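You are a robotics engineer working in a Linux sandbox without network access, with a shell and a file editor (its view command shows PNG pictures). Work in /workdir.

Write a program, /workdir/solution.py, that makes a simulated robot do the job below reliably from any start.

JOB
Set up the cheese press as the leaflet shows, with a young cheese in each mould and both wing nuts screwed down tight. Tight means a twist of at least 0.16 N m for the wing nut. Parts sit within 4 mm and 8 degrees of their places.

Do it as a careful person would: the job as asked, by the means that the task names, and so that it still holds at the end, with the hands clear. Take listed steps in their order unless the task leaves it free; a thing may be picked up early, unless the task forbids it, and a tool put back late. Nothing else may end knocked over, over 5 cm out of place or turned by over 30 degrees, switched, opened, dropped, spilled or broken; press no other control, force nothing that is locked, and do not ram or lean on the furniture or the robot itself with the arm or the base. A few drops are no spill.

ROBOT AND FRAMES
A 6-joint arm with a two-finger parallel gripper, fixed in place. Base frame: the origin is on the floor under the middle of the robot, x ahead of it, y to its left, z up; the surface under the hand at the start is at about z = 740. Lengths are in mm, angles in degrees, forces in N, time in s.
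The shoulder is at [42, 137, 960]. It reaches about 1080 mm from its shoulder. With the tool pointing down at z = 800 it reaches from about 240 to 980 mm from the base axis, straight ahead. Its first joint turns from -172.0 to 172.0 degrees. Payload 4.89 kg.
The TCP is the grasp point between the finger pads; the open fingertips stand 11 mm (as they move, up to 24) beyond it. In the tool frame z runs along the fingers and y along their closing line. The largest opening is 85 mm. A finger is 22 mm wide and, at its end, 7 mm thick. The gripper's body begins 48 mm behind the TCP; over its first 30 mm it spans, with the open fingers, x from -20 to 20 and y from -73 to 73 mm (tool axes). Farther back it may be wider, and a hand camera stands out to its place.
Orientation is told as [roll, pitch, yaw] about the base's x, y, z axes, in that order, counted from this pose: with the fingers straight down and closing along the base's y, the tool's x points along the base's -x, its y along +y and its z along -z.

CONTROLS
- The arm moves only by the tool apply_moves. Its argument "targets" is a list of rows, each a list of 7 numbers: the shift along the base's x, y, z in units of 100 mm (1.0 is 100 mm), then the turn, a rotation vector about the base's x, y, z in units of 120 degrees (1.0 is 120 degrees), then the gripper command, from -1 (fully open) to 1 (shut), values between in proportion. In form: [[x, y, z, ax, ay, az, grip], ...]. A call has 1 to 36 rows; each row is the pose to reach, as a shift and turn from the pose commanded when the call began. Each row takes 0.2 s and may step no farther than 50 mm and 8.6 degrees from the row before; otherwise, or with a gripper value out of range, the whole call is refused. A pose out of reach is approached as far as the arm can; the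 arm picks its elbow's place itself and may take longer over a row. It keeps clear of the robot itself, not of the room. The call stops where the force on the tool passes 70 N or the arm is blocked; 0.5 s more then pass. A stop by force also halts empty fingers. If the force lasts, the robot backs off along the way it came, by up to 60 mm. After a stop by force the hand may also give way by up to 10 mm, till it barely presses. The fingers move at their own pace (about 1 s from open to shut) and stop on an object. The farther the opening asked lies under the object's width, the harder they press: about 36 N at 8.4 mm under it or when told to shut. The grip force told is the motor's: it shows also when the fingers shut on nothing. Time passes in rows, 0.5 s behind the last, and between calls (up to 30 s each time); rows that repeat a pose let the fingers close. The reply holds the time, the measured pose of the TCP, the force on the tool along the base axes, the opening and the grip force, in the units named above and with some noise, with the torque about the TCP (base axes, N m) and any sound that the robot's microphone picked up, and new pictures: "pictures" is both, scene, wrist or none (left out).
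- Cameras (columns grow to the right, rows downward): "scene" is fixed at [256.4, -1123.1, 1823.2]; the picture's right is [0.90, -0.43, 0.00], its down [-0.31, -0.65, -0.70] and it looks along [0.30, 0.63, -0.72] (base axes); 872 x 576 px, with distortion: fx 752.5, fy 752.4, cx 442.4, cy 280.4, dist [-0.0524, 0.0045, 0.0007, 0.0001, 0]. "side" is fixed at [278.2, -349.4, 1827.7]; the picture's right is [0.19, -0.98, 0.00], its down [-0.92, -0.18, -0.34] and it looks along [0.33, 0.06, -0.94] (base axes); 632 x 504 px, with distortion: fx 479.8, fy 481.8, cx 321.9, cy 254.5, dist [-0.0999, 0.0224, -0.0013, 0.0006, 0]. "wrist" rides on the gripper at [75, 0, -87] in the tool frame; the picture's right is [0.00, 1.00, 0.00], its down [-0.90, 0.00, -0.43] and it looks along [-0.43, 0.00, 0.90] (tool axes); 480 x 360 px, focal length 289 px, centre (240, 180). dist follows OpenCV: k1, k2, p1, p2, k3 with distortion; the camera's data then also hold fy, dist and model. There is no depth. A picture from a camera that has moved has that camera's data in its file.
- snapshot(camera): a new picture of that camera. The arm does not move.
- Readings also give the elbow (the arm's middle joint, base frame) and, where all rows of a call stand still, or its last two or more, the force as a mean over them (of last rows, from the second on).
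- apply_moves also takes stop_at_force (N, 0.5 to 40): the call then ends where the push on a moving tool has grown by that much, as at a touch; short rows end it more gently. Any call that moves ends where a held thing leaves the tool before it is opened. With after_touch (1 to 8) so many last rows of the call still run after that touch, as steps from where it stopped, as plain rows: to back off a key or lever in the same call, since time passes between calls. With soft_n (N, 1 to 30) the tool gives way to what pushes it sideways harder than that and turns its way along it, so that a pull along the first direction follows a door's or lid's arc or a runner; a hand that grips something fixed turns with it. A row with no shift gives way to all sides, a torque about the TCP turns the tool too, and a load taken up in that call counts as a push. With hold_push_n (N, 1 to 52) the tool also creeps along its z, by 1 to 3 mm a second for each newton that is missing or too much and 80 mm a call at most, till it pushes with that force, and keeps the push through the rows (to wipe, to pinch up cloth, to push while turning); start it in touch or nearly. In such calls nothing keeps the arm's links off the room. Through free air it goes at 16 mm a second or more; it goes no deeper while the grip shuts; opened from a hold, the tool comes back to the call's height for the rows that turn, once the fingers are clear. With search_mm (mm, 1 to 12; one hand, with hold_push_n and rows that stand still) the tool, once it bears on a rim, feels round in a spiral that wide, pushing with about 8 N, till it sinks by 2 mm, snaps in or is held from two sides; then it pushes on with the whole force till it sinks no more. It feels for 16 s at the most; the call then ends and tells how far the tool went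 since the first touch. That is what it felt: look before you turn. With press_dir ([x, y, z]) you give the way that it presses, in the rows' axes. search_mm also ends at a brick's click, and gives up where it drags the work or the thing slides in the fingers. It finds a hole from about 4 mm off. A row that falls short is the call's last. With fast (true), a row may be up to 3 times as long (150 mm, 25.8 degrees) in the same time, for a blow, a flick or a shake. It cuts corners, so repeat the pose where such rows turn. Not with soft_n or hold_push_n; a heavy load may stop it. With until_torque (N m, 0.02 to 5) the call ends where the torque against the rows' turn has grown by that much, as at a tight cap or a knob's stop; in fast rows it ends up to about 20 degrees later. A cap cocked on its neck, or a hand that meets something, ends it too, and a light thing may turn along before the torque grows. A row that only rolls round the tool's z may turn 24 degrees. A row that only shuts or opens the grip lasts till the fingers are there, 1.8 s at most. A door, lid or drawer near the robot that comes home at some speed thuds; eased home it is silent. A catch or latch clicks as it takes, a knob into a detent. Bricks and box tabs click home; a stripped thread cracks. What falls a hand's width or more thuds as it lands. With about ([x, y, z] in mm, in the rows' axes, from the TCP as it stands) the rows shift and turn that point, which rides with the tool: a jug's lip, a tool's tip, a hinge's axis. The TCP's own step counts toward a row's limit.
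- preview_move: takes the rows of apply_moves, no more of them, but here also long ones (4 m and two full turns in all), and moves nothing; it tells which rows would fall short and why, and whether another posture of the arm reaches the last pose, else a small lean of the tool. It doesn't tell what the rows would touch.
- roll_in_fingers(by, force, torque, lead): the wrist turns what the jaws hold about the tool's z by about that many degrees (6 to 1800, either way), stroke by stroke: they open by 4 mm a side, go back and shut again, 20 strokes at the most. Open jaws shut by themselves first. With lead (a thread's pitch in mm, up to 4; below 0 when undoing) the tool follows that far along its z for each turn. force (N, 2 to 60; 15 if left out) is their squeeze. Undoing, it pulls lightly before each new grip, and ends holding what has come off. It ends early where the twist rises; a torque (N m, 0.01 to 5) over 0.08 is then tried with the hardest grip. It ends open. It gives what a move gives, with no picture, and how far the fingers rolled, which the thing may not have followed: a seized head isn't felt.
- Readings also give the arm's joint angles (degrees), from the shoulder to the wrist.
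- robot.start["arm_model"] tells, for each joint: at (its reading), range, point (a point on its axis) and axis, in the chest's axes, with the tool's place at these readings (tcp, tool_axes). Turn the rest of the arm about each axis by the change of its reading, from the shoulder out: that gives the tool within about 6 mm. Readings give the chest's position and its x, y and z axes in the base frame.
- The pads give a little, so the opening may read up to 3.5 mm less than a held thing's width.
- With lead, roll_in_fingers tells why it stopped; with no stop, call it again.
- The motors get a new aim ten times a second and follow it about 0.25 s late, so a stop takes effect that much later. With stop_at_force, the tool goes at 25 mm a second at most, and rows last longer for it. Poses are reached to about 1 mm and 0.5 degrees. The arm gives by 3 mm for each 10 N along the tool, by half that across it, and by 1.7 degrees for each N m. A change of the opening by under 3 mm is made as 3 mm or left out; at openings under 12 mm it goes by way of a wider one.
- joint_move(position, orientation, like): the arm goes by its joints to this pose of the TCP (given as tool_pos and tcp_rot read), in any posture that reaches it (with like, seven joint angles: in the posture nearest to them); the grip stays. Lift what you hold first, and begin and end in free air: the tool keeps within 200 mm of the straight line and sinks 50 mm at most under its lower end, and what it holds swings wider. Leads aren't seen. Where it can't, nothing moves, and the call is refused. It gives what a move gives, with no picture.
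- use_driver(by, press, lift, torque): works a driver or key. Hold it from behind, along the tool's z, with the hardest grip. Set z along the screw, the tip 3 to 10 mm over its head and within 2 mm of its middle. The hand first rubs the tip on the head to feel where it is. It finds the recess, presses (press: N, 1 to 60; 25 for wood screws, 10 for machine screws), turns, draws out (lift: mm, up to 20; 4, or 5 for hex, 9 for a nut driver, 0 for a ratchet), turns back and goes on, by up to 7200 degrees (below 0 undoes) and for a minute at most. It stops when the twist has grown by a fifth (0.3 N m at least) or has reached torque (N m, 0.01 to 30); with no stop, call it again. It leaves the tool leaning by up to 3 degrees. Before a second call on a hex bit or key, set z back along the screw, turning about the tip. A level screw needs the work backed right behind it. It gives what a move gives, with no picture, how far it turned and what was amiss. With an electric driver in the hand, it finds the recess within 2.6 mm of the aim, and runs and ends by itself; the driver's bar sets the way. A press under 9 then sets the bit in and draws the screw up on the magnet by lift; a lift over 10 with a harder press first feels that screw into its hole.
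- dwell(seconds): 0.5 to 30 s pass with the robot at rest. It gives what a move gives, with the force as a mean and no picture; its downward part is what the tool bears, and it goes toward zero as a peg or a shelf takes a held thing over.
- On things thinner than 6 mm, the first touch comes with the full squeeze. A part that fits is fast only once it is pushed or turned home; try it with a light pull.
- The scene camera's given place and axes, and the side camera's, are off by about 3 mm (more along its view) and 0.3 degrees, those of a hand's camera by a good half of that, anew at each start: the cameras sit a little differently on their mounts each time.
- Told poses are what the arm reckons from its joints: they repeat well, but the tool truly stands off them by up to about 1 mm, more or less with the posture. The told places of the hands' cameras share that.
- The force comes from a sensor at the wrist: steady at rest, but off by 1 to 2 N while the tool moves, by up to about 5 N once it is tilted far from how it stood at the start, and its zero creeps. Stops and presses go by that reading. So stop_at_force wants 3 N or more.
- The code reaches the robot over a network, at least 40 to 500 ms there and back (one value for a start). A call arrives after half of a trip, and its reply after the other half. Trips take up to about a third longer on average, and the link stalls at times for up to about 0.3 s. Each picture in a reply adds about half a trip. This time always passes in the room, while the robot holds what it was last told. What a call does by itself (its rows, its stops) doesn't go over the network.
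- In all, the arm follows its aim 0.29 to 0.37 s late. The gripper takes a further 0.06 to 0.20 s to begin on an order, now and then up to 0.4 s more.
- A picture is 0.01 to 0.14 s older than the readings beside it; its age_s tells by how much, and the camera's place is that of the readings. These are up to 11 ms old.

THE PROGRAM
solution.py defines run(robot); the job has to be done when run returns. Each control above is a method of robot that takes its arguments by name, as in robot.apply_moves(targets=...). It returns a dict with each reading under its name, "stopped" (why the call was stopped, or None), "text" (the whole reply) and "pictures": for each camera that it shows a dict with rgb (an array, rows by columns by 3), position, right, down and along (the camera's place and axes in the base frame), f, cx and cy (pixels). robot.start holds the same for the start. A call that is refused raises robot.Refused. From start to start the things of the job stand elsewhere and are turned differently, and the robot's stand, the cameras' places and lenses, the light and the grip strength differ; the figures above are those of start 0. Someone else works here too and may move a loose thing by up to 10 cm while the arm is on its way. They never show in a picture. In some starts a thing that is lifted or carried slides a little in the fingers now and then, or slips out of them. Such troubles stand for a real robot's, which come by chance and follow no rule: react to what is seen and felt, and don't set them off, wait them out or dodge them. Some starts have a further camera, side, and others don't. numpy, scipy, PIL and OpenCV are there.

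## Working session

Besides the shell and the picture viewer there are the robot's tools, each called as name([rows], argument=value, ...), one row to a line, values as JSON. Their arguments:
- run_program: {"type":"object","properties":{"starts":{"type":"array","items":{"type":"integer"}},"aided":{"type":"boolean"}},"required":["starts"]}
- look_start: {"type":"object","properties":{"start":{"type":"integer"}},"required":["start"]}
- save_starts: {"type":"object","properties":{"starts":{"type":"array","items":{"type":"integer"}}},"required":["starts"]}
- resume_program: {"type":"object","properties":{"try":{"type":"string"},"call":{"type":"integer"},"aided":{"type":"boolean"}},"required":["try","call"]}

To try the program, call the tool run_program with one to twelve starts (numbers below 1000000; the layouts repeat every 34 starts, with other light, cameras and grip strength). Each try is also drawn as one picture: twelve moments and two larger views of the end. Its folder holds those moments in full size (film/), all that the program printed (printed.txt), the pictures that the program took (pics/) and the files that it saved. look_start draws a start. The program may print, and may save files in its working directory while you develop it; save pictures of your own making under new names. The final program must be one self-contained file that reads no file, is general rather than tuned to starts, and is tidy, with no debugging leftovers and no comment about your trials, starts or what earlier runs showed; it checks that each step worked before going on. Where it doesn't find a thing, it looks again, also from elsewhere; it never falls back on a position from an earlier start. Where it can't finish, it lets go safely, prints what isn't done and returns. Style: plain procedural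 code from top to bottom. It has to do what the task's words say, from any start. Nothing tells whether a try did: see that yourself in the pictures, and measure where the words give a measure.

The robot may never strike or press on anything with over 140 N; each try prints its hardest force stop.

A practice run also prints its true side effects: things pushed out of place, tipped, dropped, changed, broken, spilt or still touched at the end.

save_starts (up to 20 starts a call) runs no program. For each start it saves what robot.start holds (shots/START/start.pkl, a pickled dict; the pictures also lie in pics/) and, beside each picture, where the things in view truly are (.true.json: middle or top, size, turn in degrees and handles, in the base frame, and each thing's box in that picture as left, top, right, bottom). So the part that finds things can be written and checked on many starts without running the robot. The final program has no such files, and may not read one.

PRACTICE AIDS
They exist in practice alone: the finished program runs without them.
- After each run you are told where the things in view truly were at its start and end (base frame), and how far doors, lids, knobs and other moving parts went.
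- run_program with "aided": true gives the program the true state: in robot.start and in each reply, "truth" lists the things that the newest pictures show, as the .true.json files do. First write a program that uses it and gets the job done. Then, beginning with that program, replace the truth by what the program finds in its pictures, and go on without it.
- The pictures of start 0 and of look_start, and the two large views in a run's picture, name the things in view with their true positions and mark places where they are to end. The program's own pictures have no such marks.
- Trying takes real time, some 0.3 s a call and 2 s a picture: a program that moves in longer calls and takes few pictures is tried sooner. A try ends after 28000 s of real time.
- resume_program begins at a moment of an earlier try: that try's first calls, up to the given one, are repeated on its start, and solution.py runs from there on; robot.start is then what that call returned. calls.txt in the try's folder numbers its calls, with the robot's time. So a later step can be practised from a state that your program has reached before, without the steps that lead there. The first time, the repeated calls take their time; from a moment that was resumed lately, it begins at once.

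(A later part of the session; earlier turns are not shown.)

```bash
cd /workdir; cat src/h_handling.py src/i_press.py src/j_run.py
```

```text
# ---------------------------------------------------------------- taking and putting

def confirm(part, views):
    """Refines the place of a part that is in view. A lying one may have rolled or tipped."""
    before = pose(part.p, part.R)
    rests = [turn(Z, bearing(part) + 90) @ R for R in part.shape.rests if lying(part) and abs(R[2, 2]) < 0.9]
    seen = fit_best(part, views, [before] + [make_part(part.shape, middle(part), R) for R in rests], (WIDE, NARROW))
    if part.shape in (BAR, TRAY):
        seen = find_ends(part, views)
    if seen < 0.5:
        set_pose(part, before)
        raise RuntimeError(f"the {part.shape.name} is not where it was")
    if part.shape is MOULD:
        find_mouth(part, views)


def see_grasp(view, leeway):
    """Refines how the held part sits in the fingers, and returns the picture's support."""
    seen = fit(world.held, [view], leeway, world.tool.R, NARROW if max(leeway) < 2 else WIDE)
    world.grasp = compose(inverse(world.tool), world.held)
    return seen


def check_grasp(view):
    """Notices if the held part has slid down or swung in the fingers."""
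    part, before = world.held, compose(world.tool, world.grasp)
    sag = 1.0 if part.shape is TRAY else 0.1
    scores = []
    for drop in range(15):
        set_pose(part, shifted(before, -drop * Z))
        scores.append(support(part, [view]) - 0.06 * (drop > 0))
    drop = np.argmax(scores) if max(scores) > 0.42 else 0
    set_pose(part, shifted(before, -drop * Z))
    tries = [(see_grasp(view, (0.5 if drop else 0.1, 0.1, 0.5 if drop else 0.1, sag, 0.3, 0.2)), world.grasp)]
    if tries[0][0] < world.grasp_support - 0.15:
        tries.append((see_grasp(view, (3, 0.2, 3, sag, 5, 0.5)) - 0.1, world.grasp))
    world.grasp = max(tries, key=lambda t: t[0])[1]
    set_pose(part, compose(world.tool, world.grasp))


def squeeze(part, grip):
    """Shuts the fingers on the part; on a cheese just so far that they carry it."""
    opening = grip.shut
    set_grip(opening)
    while part.shape is CHEESE and world.reading["finger_force"] < 4 and opening > grip.shut - 3.5:
        opening -= np.clip((5 - world.reading["finger_force"]) / 3.3, 0.3, 0.8)
        set_grip(opening + 6)
        set_grip(opening)


def between_fingers(part, point):
    """The part's pose once the fingers have drawn this point of it to their middle and set it square."""
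    closing, spot = world.tool.R[:, 1], part.p + part.R @ point
    R = turn(unit(np.cross(closing, Z)), 90 - angle_between(closing, Z)) @ part.R
    return pose(spot - closing * (closing @ (spot - world.tool.p)) - R @ point, R)


def aim_at(part, grip):
    """Brings the hand over the part by sight. Returns the pose to come down to."""
    if grip is None:
        raise RuntimeError(f"no way to grip the {part.shape.name}")
    world.focus, world.grip = middle(part), grip
    before, views = Record(**vars(part)), []
    if part.shape is BAR:
        across = bearing(part) + 90
        views = look_from(middle(part), [across if np.cos(np.radians(across)) > 0 else across + 180], 230)
    travel(shifted(grip.tool, HOVER * Z), grip.opening)
    views.append(look())
    confirm(part, views)
    if (abs(tilt_of(part.R) - tilt_of(before.R)) > 8 or part.R[:, 2] @ before.R[:, 2] < 0
            or roll_of(part) > roll_of(before) + 14):
        raise RuntimeError(f"the {part.shape.name} lies otherwise than it seemed")
    swivel = turn(Z, bearing(part) - bearing(before))
    goal = pose(middle(part) + swivel @ (grip.tool.p - middle(before)), swivel @ grip.tool.R)
    if not np.isfinite(pose_costs([goal], hand_balls(grip.opening - 2), others(part))[0]):
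        raise RuntimeError(f"no room to grip the {part.shape.name}")
    travel(shifted(goal, 45 * Z))
    return goal, views[:-1]


def take(part, grip):
    """Comes down on the part, grips it and lifts it."""
    goal, views = aim_at(part, grip)
    if lower(goal.p, [goal.p[2] - 4], force=5) > 2.5:
        raise RuntimeError(f"the fingers met something at the {part.shape.name}")
    before = middle(part)
    views.append(look())
    fit_on_table(part, views, 1.5)
    if support(part, views, unseen=1) < 0.35 or length(middle(part) - before) > 3:
        raise RuntimeError(f"the {part.shape.name} has shifted")
    squeeze(part, grip)
    if not holds():
        raise RuntimeError(f"the {part.shape.name} was not gripped")
    world.held, world.rest = part, stood_up(part.R) if upright(part) else part.R
    set_pose(part, between_fingers(part, grip.point))
    world.grasp_support = see_grasp(look(), (0.2 if part.shape is BAR else 1, 0.5, 0.1, 0.3 if upright(part) else 6, 0.3, 1))
    rise(30)


def level_wings(nut):
    """A nut that has rolled onto one wing gives no hold, so both are pressed onto the table."""
    goal, _ = aim_at(nut, levelling_touch(nut))
    lower(goal.p, [goal.p[2] + 8, goal.p[2]])
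    rise()
    confirm(nut, [look()])


def drag_clear(part, touch):
    """Presses lightly on a hemmed-in part and draws it along the table to where it has more room."""
    goal, _ = aim_at(part, touch)
    lower(goal.p - 5 * Z, [goal.p[2]], force=3)
    if not world.reading["stopped"] or world.tool.p[2] > goal.p[2] + 4:
        raise RuntimeError(f"the top of the {part.shape.name} was not felt")
    send([(touch.shift * k / 10, 0 * Z) for k in range(11)], hold_push_n=4)
    rise()
    part.p = part.p + touch.shift
    confirm(part, [look()])


def tool_for(place):
    """The tool's pose that brings the held part to a place."""
    return compose(place, inverse(world.grasp))


def bring_over(place, height):
    """Carries the held part to so high above a place, and looks how it then sits in the fingers."""
    travel(shifted(tool_for(place), (height + 25) * Z))
    world.focus, view = place.p, look()
    check_grasp(view)
    return view


def let_go():
    world.held = None
    set_grip(world.grip.opening)
    rise()


def put_down(R):
    """Sets the held part down at a free place, turned like R but for its yaw."""
    part = world.held
    place = free_place(part, R)
    bring_over(place, 0)
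    goal = tool_for(place)
    travel(shifted(goal, 15 * Z))
    if lower(goal.p - 1.2 * Z, [goal.p[2]]) > 13:
        raise RuntimeError(f"something is in the way of the {part.shape.name}")
    let_go()
    set_pose(part, settled(place))
    if not upright(part):
        note(world.robot.dwell(seconds=4))
    confirm(part, [look()])


def make_ready(part):
    """Fetches the part nearer and stands it up, till it can be taken from straight above."""
    if not part.known:
        find_astray(part)
    require(part)
    for _ in range(7):
        if plain_grip(part):
            return
        if roll_of(part) > 11 and levelling_touch(part):
            level_wings(part)
        grip = next_grip(part) or fetching_grip(part)
        touch = None if grip else dragging_touch(part)
        if touch:
            drag_clear(part, touch)
        else:
            take(part, grip or awkward_grip(part))
            put_down(world.grip.release)
    raise RuntimeError(f"the {part.shape.name} cannot be made ready")


# ---------------------------------------------------------------- building the press
# For each shape: the heights of its underside, over that of the thing it goes on, at which
# it comes to rest and at which it enters.

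SEATS = {"tray": (26, 32.5), "mould": (4, 10.4), "cheese": (4, 70), "follower": (44, 70),
         "bar": (130, ROD_TOP), "spring": (146, ROD_TOP), "wing nut": (186.5, ROD_TOP)}
NUT_SEATED, PITCH = 178.0, 1.45
TIGHT = 0.25


def seat_point(part, base, offset):
    """Where the part's underside comes to rest, and how far above that it enters."""
    rest, entry = SEATS[part.shape.name]
    return base.p + base.R @ [offset, 0, rest], entry - rest


def seat_turn(part, base, offset):
    """Of the turns in which the held part fits, the one that suits the arm best."""
    point, _ = seat_point(part, base, offset)
    if part.shape is NUT:
        return stood_up(hand_turn(heading(point - world.shoulder) + 90) @ world.grasp.R)
    if part.shape.round:
        turns = [turn(Z, yaw) @ stood_up(part.R) for yaw in range(0, 360, 10)]
    else:
        turns = [turn(Z, heading(base.R[:, 0]) + yaw) for yaw in (0, 180)]
    sunk = 50 * Z * (part.shape is CHEESE)
    costs = pose_costs([tool_for(pose(point + sunk, R)) for R in turns], hand_balls(world.grip.opening),
                       [other for other in others(part) if other is not base or base.shape is not MOULD])
    if not np.isfinite(costs).any():
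        raise RuntimeError(f"no room to put the {part.shape.name} in")
    return turns[costs.argmin()]


def check_base(base, view):
    if support(world.slate, [view], unseen=1) < 0.35:
        raise RuntimeError("the slate is not where it was")
    if base is not world.slate:
        fit(base, [view], (0.4, 0.4, 0, 0, 0, 0 if base.shape.round else 0.2), reaches=(2, 1.5))


def insert(part, base, offset, R):
    """Lowers the held part into its seat, feeling for the way in if it lands on a rim.
    Returns whether it got there."""
    point, entry = seat_point(part, base, offset)
    check_base(base, bring_over(pose(point, R), entry))
    point, entry = seat_point(part, base, offset)
    travel(shifted(tool_for(pose(point, R)), (entry + 12) * Z))
    goal = point - world.tool.R @ world.grasp.p
    marks = [goal[2], goal[2] + entry]
    if base.shape is MOULD:
        goal[2] = max(goal[2], base.p[2] + 72 + fingertip(world.grip.width))
    if lower(goal, marks) < 2.5:
        return True
    check_grasp(look())
    for _ in range(2):
        if part.p[2] - point[2] > 2.5 and part.shape is not CHEESE:
            send([(0 * Z, 0 * Z)] * 5, hold_push_n=3, search_mm=3)
            check_load()
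    return part.p[2] - point[2] < (20 if part.shape is SPRING else 2.5)


def spin(degrees, step, sink=0.0, **options):
    """Turns the tool about the upright, clockwise if below 0. True if nothing stopped it."""
    count = int(np.ceil(abs(degrees) / step))
    return send([(-sink * k / count * Z, degrees * k / count * Z) for k in range(1, count + 1)], **options)


def start_thread():
    """Turns the held nut on under a light push, and tries with a light pull if it has taken."""
    spin(-240, 20, hold_push_n=3)
    follow([world.aim] * 2)
    height, pushing = world.tool.p[2], world.reading["contact_force"][2]
    follow([shifted(world.aim, 2.5 * Z)] * 3)
    taken = world.tool.p[2] - height < 1 and world.reading["contact_force"][2] < pushing - 2
    follow([shifted(world.aim, -2.5 * Z)])
    check_load()
    return taken


def cheese_shows(mould, view):
    """Whether the inside of the mould is yellow, against both the table and its own wall."""
    away = unit((mould.p - camera(view).p) * [1, 1, 0])
    inside, wall = (np.median(sample(tone(view), project(view, mould.p + points[None]))[0], axis=0) for points in
                    (circle(6, 44) + 8 * away, circle(3, 45) * [0.3, 0.3, 1] - 30 * away))
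    return inside[1] > wall[1] / 2 + 0.04


def fit_over(part, point, heights, views):
    """Finds the part at one of these heights over the point, and returns its support."""
    fits, R = [], stood_up(part.R)
    for height in heights:
        set_pose(part, pose(point + height * Z, R))
        fits.append((fit(part, views, (1.5, 1.5, 1.5, 1, 1, 0 if part.shape.round else 2)), pose(part.p, part.R)))
    seen, best = max(fits, key=lambda f: f[0])
    set_pose(part, best)
    return seen


def seated(part, base, offset):
    """Looks whether the part sits in its place, and notes where exactly. When in doubt it looks
    from more sides, and also higher up, where the part may have caught."""
    point, _ = seat_point(part, base, offset)
    views = [look()] + (look_from(point, [heading(point - world.shoulder)], 200) if part.shape is TRAY else [])
    if part.shape is CHEESE:
        set_pose(part, pose(point, base.R))
        part.known = cheese_shows(base, views[0]) or any(
            cheese_shows(base, view) for view in look_around(point + 45 * Z, 60, 200))
    elif part.p[2] > point[2] + 2.5 or fit_over(part, point, [0], views) < 0.62 or length(part.p - point) > 3:
        views += look_around(point + part.shape.middle, 70, 200)
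        part.known = fit_over(part, point, range(0, 48, 4), views) > 0.45
    part.placed = part.known and length(part.p - point) < 3.5 and tilt_of(part.R) < 6
    if part.placed and part.shape in (TRAY, MOULD):
        part.p[2], part.R = point[2], stood_up(part.R)
        fit(part, views, (1.5, 1.5, 0, 0, 0, 0 if part.shape.round else 1), reaches=NARROW)
    return part.placed


def fell_into_seat(part, base, offset):
    """A cheese that is stuck in the mould's mouth would pass for seated, so that is ruled out first."""
    if part.shape is CHEESE:
        find_astray(part)
    point, entry = seat_point(part, base, offset)
    look_from(point + entry * Z, [heading(point - world.shoulder)], 200)
    return not part.known and seated(part, base, offset)


def put_in(part, base, offset):
    """One step of the leaflet: the part goes onto the base, so far along it from its middle.
    A part that is nowhere on the table may have fallen into its seat. A nut that does not
    take the thread sits askew in the fingers, so it is not tried again with the same grip."""
    if not part.known and fell_into_seat(part, base, offset):
        return
    make_ready(part)
    take(part, plain_grip(part))
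    for _ in range(1 if part.shape is NUT else 3):
        if insert(part, base, offset, seat_turn(part, base, offset)) and (part.shape is not NUT or start_thread()):
            let_go()
            if seated(part, base, offset):
                return
            raise RuntimeError(f"the {part.shape.name} does not sit in its place")
        rise(max(20, base.p[2] + SEATS[part.shape.name][1] + 15 - part.p[2]))
    raise RuntimeError(f"the {part.shape.name} does not go in")


def twist():
    """The torque against turning clockwise, as the middle one of three readings."""
    readings = [world.reading["torque"][2]]
    for _ in range(2):
        note(world.robot.dwell(seconds=0.5))
        readings.append(world.reading["torque"][2])
    return float(np.median(readings))


def turn_nut(nut, degrees, step, **options):
    """Turns the gripped nut clockwise, following its thread. True if the torque stayed low."""
    before = world.tool.R
    free = spin(-degrees, step, PITCH * degrees / 360, **options)
    turned = (30 - heading((world.tool.R @ before.T)[:, 0])) % 360 - 30
    nut.R = turn(Z, -turned) @ nut.R
    nut.p[2] = max(nut.p[2] - PITCH * turned / 360, world.slate.p[2] + NUT_SEATED)
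    return free


def screw_down(nut):
    """Grips the nut by its hub and runs it down by half turns, then tightens it by degrees."""
    world.focus = nut.p
    world.grip = Record(width=18, opening=55)
    reach = (fingertip(18) + 4) * Z
    tools = [pose(nut.p + reach, hand_turn(heading(nut.R[:, 0]) + yaw)) for yaw in (0, 180)]
    tool = min(tools, key=lambda t: abs(stance(t)[5] + 1.4))
    travel(shifted(tool, 45 * Z), world.grip.opening)
    if lower(tool.p, [], force=5) > 2.5:
        raise RuntimeError("the fingers met something at the wing nut")
    for _ in range(24):
        idle = world.reading["torque"][2]
        set_grip(0)
        if not holds():
            raise RuntimeError("the wing nut was not gripped")
        room = 140 - np.degrees(stance(world.aim)[5])
        if not turn_nut(nut, min(180, room), 8, until_torque=0.11):
            for _ in range(22):
                torque = twist() - idle
                if torque >= TIGHT:
                    let_go()
                    return check_screwed_down(nut, torque)
                turn_nut(nut, 2, 2)
        set_grip(world.grip.opening)
        back = np.clip(np.degrees(stance(world.aim)[5]) + 170, 0, 359) // 180 * 180
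        if back:
            spin(back, 23)
    raise RuntimeError("the wing nut does not get tight")


def check_screwed_down(nut, torque):
    views = look_around(nut.p + 8 * Z, 60, 180)
    fit(nut, views, (0.5, 0.5, 3, 0, 0, 20), reaches=WIDE)
    gap = nut.p[2] - world.slate.p[2] - NUT_SEATED
    if gap > 3:
        raise RuntimeError(f"the wing nut is stuck {gap:.0f} mm above its spring")
    print(f"wing nut tightened to {torque:.2f} N m")


# ---------------------------------------------------------------- the job

def recover():
    """After a mishap: gets clear, looks where things are now, and puts down what is held."""
    if not world.held:
        set_grip(max(world.grip.opening, world.width))
    rise()
    if world.area is not None:
        spot = np.array([*world.focus[:2], world.table + 20])
        take_stock(look_around(spot, 60, 340), spot, 260, toppled=True)
        if any(part.shape is not LEAFLET for part in missing()):
            search_table()
        require(world.slate)
    if world.held:
        put_down(world.rest)


def insist(action, *arguments):
    """Does one step, and tries it anew after each mishap."""
    for world.mishaps in range(10):
        try:
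            if world.mishaps:
                recover()
            return action(*arguments)
        except RuntimeError as error:
            print(f"Trouble: {error}.")
    raise RuntimeError("too many mishaps")


def share_out(tray, pairs):
    """Gives each end of the press the nearer part of each pair, so that none is carried across it."""
    along = world.slate.R[:, 0]
    if tray.R[:, 0] @ along < 0:
        tray.R = tray.R @ turn(Z, 180)
    for pair in pairs:
        for part, place in zip(pair, sorted((pose(p.p, p.R) for p in pair), key=lambda a: a.p @ along)):
            set_pose(part, place)


def withdraw():
    """Sets down what is still held and takes the hand up and away."""
    if world.held:
        try:
            put_down(world.rest)
        except RuntimeError:
            pass
    if world.held:
        lower(world.aim.p - (middle(world.held)[2] - world.table) * Z, [])
    let_go()
    overview([(420, world.aim.p[1] / 2)])


def begin(robot):
    start = robot.start
    world.robot, world.held, world.wood, world.area = robot, None, None, None
    note(start)
    world.aim, world.focus, world.opening = world.tool, world.tool.p, OPEN
    world.grip = Record(width=OPEN, opening=OPEN)
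    world.shoulder = np.add(start["chest position"], start["arm_model"]["point"][0])
    world.table, world.wall = 740.0, np.inf
    world.mishaps, world.chance = 0, np.random.default_rng(0)
    picture = start["pictures"]["wrist"]
    eye = pose(picture["position"], np.transpose([picture[axis] for axis in ("right", "down", "along")]))
    world.mount = compose(inverse(world.tool), eye)
    world.mount.R = Rotation.from_matrix(world.mount.R).as_matrix()
    world.parts = [make_part(shape, 0 * Z, np.eye(3)) for shape in SHAPES + SHAPES[4:]]
    for part in world.parts:
        part.known = False
    world.slate = world.parts[0]


def run(robot):
    begin(robot)
    slate = world.slate
    (tray,), moulds, cheeses, followers, (bar,), springs, nuts = (
        [part for part in world.parts if part.shape is shape]
        for shape in (TRAY, MOULD, CHEESE, FOLLOWER, BAR, SPRING, NUT))
    steps = [("find the parts", find_everything), ("feel the slate", feel_height), ("measure the rods", gauge_rods)]
    steps += [("find the parts", refine_places)]
    steps += [("bring the parts within reach", make_ready, part) for part in world.parts[2:]]
    steps += [("put the tray on the slate", put_in, tray, slate, 0)]
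    steps += [("sort the parts", share_out, tray, (moulds, cheeses, followers, springs, nuts))]
    steps += [("stand a mould in the tray", put_in, m, tray, side * SEAT_X) for m, side in zip(moulds, SIDES)]
    steps += [("put a cheese in a mould", put_in, c, m, 0) for c, m in zip(cheeses, moulds)]
    steps += [("set a follower on a cheese", put_in, f, m, 0) for f, m in zip(followers, moulds)]
    steps += [("measure the rods", gauge_rods), ("lay the bar on the followers", put_in, bar, slate, 0)]
    steps += [("slip a spring over a rod", put_in, s, slate, side * ROD_X) for s, side in zip(springs, SIDES)]
    steps += [("start a wing nut on a rod", put_in, n, slate, side * ROD_X) for n, side in zip(nuts, SIDES)]
    steps += [("screw a wing nut down tight", screw_down, nut) for nut in nuts]
    try:
        while steps:
            insist(*steps[0][1:])
            steps.pop(0)
        print("The press is set up.")
    except (RuntimeError, robot.Refused) as error:
        print(f"Gave up: {error}. Not done: {'; '.join(dict.fromkeys(step[0] for step in steps))}.")
    try:
        withdraw()
    except (RuntimeError, robot.Refused) as error:
        print(f"The hand could not withdraw: {error}.")
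```

```bash
cd /workdir; ls runs | tail -20; cat dev/lg.sh; cat dev/debug.py; cat dev/drop4.py; cat dev/scan.sh
```

```text
034_start204
034_start209
035_start14
035_start24
035_start32
035_start33
035_start5
035_start7
036_start14
036_start24
036_start32
036_start33
036_start5
036_start7
037_start14
037_start16
037_start24
037_start32
037_start5
037_start7
#!/bin/bash
# compact log: lg.sh RUN FROM_PATTERN N [SKIP]
f=/workdir/runs/$1/log.txt; n=$(grep -n -E "$2" $f | sed -n "${4:-1}p" | cut -d: -f1)
tail -n +$((n-${5:-0})) $f | head -${3:-40} | sed -E -e 's/\[4.0, 4.0, 0, [0-9], 0, [0-9]\]/T/' -e 's/: the force on the tool changed.*//' -e 's/-0\.0/0/g' -e 's/\b0\.0\b/0/g' -e 's/, /,/g' | cut -c1-${W:-210}


# ================================================================ development only
import pickle as _pk, time as _time, traceback as _tb
_D = Record(log=None, looks=[], truth=None, calls=0, t0=_time.process_time())
def _say(*a):
    if _D.log is None: _D.log = open("log.txt", "w")
    _D.log.write(" ".join(map(str, a)) + "\n"); _D.log.flush()
def _r(v, n=1): return np.round(np.asarray(v, float), n).tolist()
def _true(part):
    c = [t for t in (_D.truth or []) if t["name"].split()[-1] == part.shape.name.split()[-1]]
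    if not c: return ""
    t = min(c, key=lambda t: length(np.array(t["centre"]) - middle(part)))
    e = f"err {_r(middle(part) - t['centre'])} tilt {angle_between(part.R[:, 2], Z):.1f}/{t['tilt']}"
    if not part.shape.round: e += f" dyaw {(heading(part.R[:, 0]) - t['yaw'] + 90) % 180 - 90:.1f}"
    return e
class _Spy:
    def __init__(s, r): s.r, s.start, s.Refused = r, r.start, r.Refused
    def __getattr__(s, name):
        def call(**k):
            r = getattr(s.r, name)(**k); _D.calls += 1
            if name == "snapshot":
                _D.truth = r.get("truth")
                _D.looks.append(dict(call=_D.calls, tool=(world.tool.p, world.tool.R), width=world.width, truth=_D.truth, table=world.table,
                    mount=(world.mount.p, world.mount.R), held=[p is world.held for p in world.parts], f=r["pictures"]["wrist"]["f"],
                    parts=[(p.shape.name, p.p.copy(), p.R, p.known, p.placed) for p in world.parts]))
                _pk.dump(_D.looks, open("looks.pkl", "wb")); _say(f"    {_D.calls} LOOK {len(_D.looks) - 1}")
            else:
                extra = [l for l in r["text"].split("\n") if l.split(":")[0] not in ("time_s", "tool_pos", "tcp_rot", "contact_force", "mean force", "torque", "opening", "finger_force", "joint angles", "elbow", "chest position", "chest axes", "joints allow a turn about the tool's z of", "truth")]
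                _say(f"    {_D.calls} t{r['time_s']} n{len(k.get('targets', []))}", *[f"{a[:5]}={b}" for a, b in k.items() if a != "targets"], r["tool_pos"], r["tcp_rot"], "F", r["contact_force"], "T", r["torque"][2], "w", r["opening"], r["finger_force"], " | ".join(extra)[:230])
            return r
        return call
def _wrap(name, show):
    f = globals()[name]
    def g(*a, **k):
        out = f(*a, **k); _say(" ", name, show(out, *a, **k)); return out
    globals()[name] = g
def _trace(name):
    f = globals()[name]
    def g(*a, **k):
        _say(name, *[x.shape.name if hasattr(x, "known") else f"tilt{x.tilt} c{x.cost:.0f}" if hasattr(x, "tilt") else "" for x in a], f"cpu {_time.process_time() - _D.t0:.0f}")
        try: return f(*a, **k)
        except RuntimeError as e:
            _say("!!", name, e); raise
    globals()[name] = g
_fit, _detect = fit, detect
def fit(part, views, leeway, *a, **k):
    m, R = middle(part), part.R; s = _fit(part, views, leeway, *a, **k)
    if any(part is p for p in world.parts):
        _say(f"  fit {part.shape.name} v{len(views)} {list(leeway)} s={s:.2f} moved {_r(middle(part) - m)} {_r(rotvec(part.R @ R.T))} at {_r(part.p)}", _true(part))
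    return s
_wrap("detect", lambda out, shape, *a, **k: f"{shape.name} {[(_r(p.p), round(heading(p.R[:, 0])), round(angle_between(p.R[:, 2], Z))) for p in out]}")
_wrap("gauge_rods", lambda out: f"mount {_r(world.mount.p, 2)} {_r(rotvec(world.mount.R), 2)} table {world.table:.1f} wall {world.wall:.0f}")
_wrap("check_grasp", lambda out, v: f"support {support(world.held, [v]):.2f}/{world.grasp_support:.2f} grasp {_r(world.grasp.p)} {_true(world.held)}")
_wrap("check_base", lambda out, b, v: f"slate support {support(world.slate, [v], 1):.2f}")
_wrap("lower", lambda out, *a, **k: f"short {out:.1f}")
_astray = find_astray
def find_astray(part):
    global fit
    keep, fit = fit, _fit
    try: _astray(part)
    finally: fit = keep
    _say(f"  astray {part.shape.name} {part.known} at {_r((middle(part) - world.slate.p) @ world.slate.R, 0)} tilt {tilt_of(part.R):.0f}", _true(part))
_wrap("start_thread", lambda out: out)
_wrap("cheese_shows", lambda out, *a: out)
for _n in "drag_clear level_wings put_in take put_down insert screw_down recover search_table find_everything feel_height seated".split(): _trace(_n)
_run = run
def run(robot):
    try: _run(_Spy(robot))
    except Exception:
        print(_tb.format_exc()[-900:])
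    print(f"sim {world.reading['time_s']} cpu {_time.process_time() - _D.t0:.0f}")

# ---- practice harness: lets the carried part go near its seat, to try the recovery
_F = Record(step=-1, seen=[], rng=None, todo=False, report=None)
_put_in2, _insert2 = put_in, insert
def _truth(name):
    r = world.robot.snapshot(camera="wrist")
    return [(_r((np.array(t["centre"]) - world.slate.p) @ world.slate.R, 0), t["tilt"]) for t in r["truth"] if t["name"].split()[-1] == name.split()[-1]]
def put_in(part, base, offset):
    if _F.rng is None: _F.rng = np.random.default_rng(int(abs(world.slate.p[:2]).sum() * 1000) % 100000); _F.steps = (0, 1, 2) if world.slate.p[1] > 240 else (7, 8, 9, 10, 11)
    if not any(p is part for p in _F.seen):
        _F.seen.append(part); _F.step += 1; _F.todo = _F.step in _F.steps
    if _F.step > max(_F.steps): raise world.robot.Refused("enough")
    return _put_in2(part, base, offset)
def insert(part, base, offset, R):
    if _F.todo:
        _F.todo = False
        point, entry = seat_point(part, base, offset)
        off = turn(Z, _F.rng.uniform(0, 360)) @ X * _F.rng.uniform(5, 22)
        travel(shifted(tool_for(pose(point, R)), (entry + 25) * Z))
        follow([shifted(world.aim, off)] * 2)
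        set_grip(world.width + 12); note(world.robot.dwell(seconds=3))
        print(f"DROP {part.shape.name} {_r(off[:2], 0)} call {_D.calls}", _truth(part.shape.name))
        check_load()
    return _insert2(part, base, offset, R)
def insist(action, *arguments):
    for world.mishaps in range(5):
        try:
            if world.mishaps:
                recover()
            return action(*arguments)
        except RuntimeError as error:
            print(f"T: {error}.")
    raise RuntimeError("stop")
#!/bin/bash
# unusual reply texts and the largest forces of a batch
for f in /workdir/runs/$1_*/log.txt; do
 echo -n "$(basename $(dirname $f)) maxF $(grep -oE ' F \[[^]]*\]' $f | tr -d 'F[],' | awk '{m=sqrt($1*$1+$2*$2+$3*$3); if(m>M)M=m} END{printf "%.0f",M}') "
 grep -E '^ +[0-9]+ t' $f | sed -E 's/.* w [-0-9.]+ [-0-9.]+ ?//' | tr '|' '\n' | sed -E 's/^ +//; s/ +$//; s/-?[0-9]+(\.[0-9]+)?/N/g' | grep -vE '^$|force on the tool changed|torque against|mean' | cut -c1-60 | sort | uniq -c | awk '{$1=$1; printf "[%s] ", $0}'; echo
done
```

```bash
cd /workdir; cat runs/037_start14/printed.txt; echo; cat runs/037_start16/printed.txt; echo; cat runs/037_start7/printed.txt; grep -n -E "^!!|^take|^put_in|^recover|astray|detect spring|^search" runs/037_start14/log.txt | tail -50 | cut -c1-200
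```

```text
T: the cheese is not where it was.
DROP bar [4.0, 13.0] call 217 [([6.0, -126.0, 8.0], 0)]
T: the bar has left the fingers.
DROP spring [5.0, -3.0] call 258 [([126.0, -235.0, 16.0], 0), ([-230.0, -141.0, 9.0], 90)]
T: the spring has left the fingers.
T: the fingers met something at the spring.
T: no room to grip the spring.
DROP spring [10.0, 14.0] call 362 [([390.0, -246.0, 9.0], 90), ([-116.0, -1.0, 162.0], 180)]
T: the spring has left the fingers.
T: the spring is not where it was.
T: the spring is not where it was.
T: the spring is not where it was.
T: the spring is not where it was.
Gave up: stop. Not done: slip a spring over a rod; start a wing nut on a rod; screw a wing nut down tight.
sim 810.5 cpu 51

T: the follower has shifted.
DROP bar [11.0, 6.0] call 254 [([7.0, -136.0, 7.0], 0)]
T: the bar has left the fingers.
DROP spring [-5.0, 9.0] call 295 [([233.0, 244.0, 16.0], 0), ([61.0, 205.0, 8.0], 90)]
T: the spring has left the fingers.
DROP spring [15.0, 15.0] call 349 [([129.0, -16.0, 162.0], 0), ([-116.0, -1.0, 161.0], 0)]
T: the spring has left the fingers.
T: the spring is not where it was.
T: the spring is not where it was.
T: the spring is not where it was.
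T: the spring is not where it was.
Gave up: stop. Not done: slip a spring over a rod; start a wing nut on a rod; screw a wing nut down tight.
sim 1014.1 cpu 92

T: the wing nut has shifted.
DROP bar [-12.0, 0.0] call 262 [([-9.0, 175.0, 24.0], 90)]
T: the bar has left the fingers.
T: not found: bar.
T: not found: bar.
T: not found: bar.
T: not found: bar.
Gave up: stop. Not done: lay the bar on the followers; slip a spring over a rod; start a wing nut on a rod; screw a wing nut down tight.
sim 1115.7 cpu 260
293:take cheese tilt0 c0 cpu 29
322:put_in follower mould  cpu 30
323:take follower tilt0 c0 cpu 30
353:put_in follower mould  cpu 30
354:take follower tilt0 c0 cpu 30
403:put_in bar slate  cpu 33
404:take bar tilt0 c0 cpu 33
427:!! put_in the bar has left the fingers
428:recover cpu 34
439:put_in bar slate  cpu 35
440:take bar tilt0 c0 cpu 35
472:put_in spring slate  cpu 37
473:take spring tilt0 c0 cpu 37
493:!! put_in the spring has left the fingers
494:recover cpu 37
504:  detect spring [([829.9, -239.3, 750.1], 150, 90)]
505:put_in spring slate  cpu 40
506:take spring tilt-42 c17 cpu 40
517:!! take the fingers met something at the spring
518:!! put_in the fingers met something at the spring
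519:recover cpu 40
529:put_in spring slate  cpu 40
530:take spring tilt-42 c17 cpu 40
538:!! take no room to grip the spring
539:!! put_in no room to grip the spring
540:recover cpu 40
550:put_in spring slate  cpu 41
569:take spring tilt0 c0 cpu 42
602:take spring tilt30 c12 cpu 42
632:take spring tilt0 c0 cpu 43
660:put_in spring slate  cpu 43
661:take spring tilt0 c0 cpu 44
680:!! put_in the spring has left the fingers
681:recover cpu 44
691:  detect spring [([895.7, 416.2, 750.1], 28, 90)]
692:put_in spring slate  cpu 47
735:!! drag_clear the spring is not where it was
736:!! put_in the spring is not where it was
737:recover cpu 49
747:put_in spring slate  cpu 49
756:!! drag_clear the spring is not where it was
757:!! put_in the spring is not where it was
758:recover cpu 50
768:put_in spring slate  cpu 50
777:!! drag_clear the spring is not where it was
778:!! put_in the spring is not where it was
779:recover cpu 51
789:put_in spring slate  cpu 51
798:!! drag_clear the spring is not where it was
799:!! put_in the spring is not where it was
```

```bash
cd /workdir; grep -n -E "^!!|^take|^put_in|^recover|astray|detect spring|^search" runs/037_start16/log.txt | tail -40 | cut -c1-200
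```

```text
490:!! put_in the bar has left the fingers
491:recover cpu 43
502:put_in bar slate  cpu 44
503:take bar tilt0 c0 cpu 44
535:put_in spring slate  cpu 46
536:take spring tilt0 c0 cpu 46
556:!! put_in the spring has left the fingers
557:recover cpu 46
567:  detect spring [([515.5, 226.1, 750.7], 85, 90)]
568:put_in spring slate  cpu 49
569:take spring tilt30 c12 cpu 49
600:take spring tilt0 c0 cpu 50
628:put_in spring slate  cpu 51
629:take spring tilt0 c0 cpu 51
648:!! put_in the spring has left the fingers
649:recover cpu 51
659:  detect spring []
660:search_table cpu 52
673:  detect spring []
674:  detect spring []
687:  detect spring []
688:  detect spring []
701:  detect spring []
702:  detect spring []
703:put_in spring slate  cpu 64
732:  astray spring True at [-112.0, 47.0, 19.0] tilt 80 err [-48.0, 2.7, -141.7] tilt 79.8/0
741:!! drag_clear the spring is not where it was
742:!! put_in the spring is not where it was
743:recover cpu 89
753:put_in spring slate  cpu 90
762:!! drag_clear the spring is not where it was
763:!! put_in the spring is not where it was
764:recover cpu 90
774:put_in spring slate  cpu 91
783:!! drag_clear the spring is not where it was
784:!! put_in the spring is not where it was
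785:recover cpu 91
795:put_in spring slate  cpu 91
804:!! drag_clear the spring is not where it was
805:!! put_in the spring is not where it was
```

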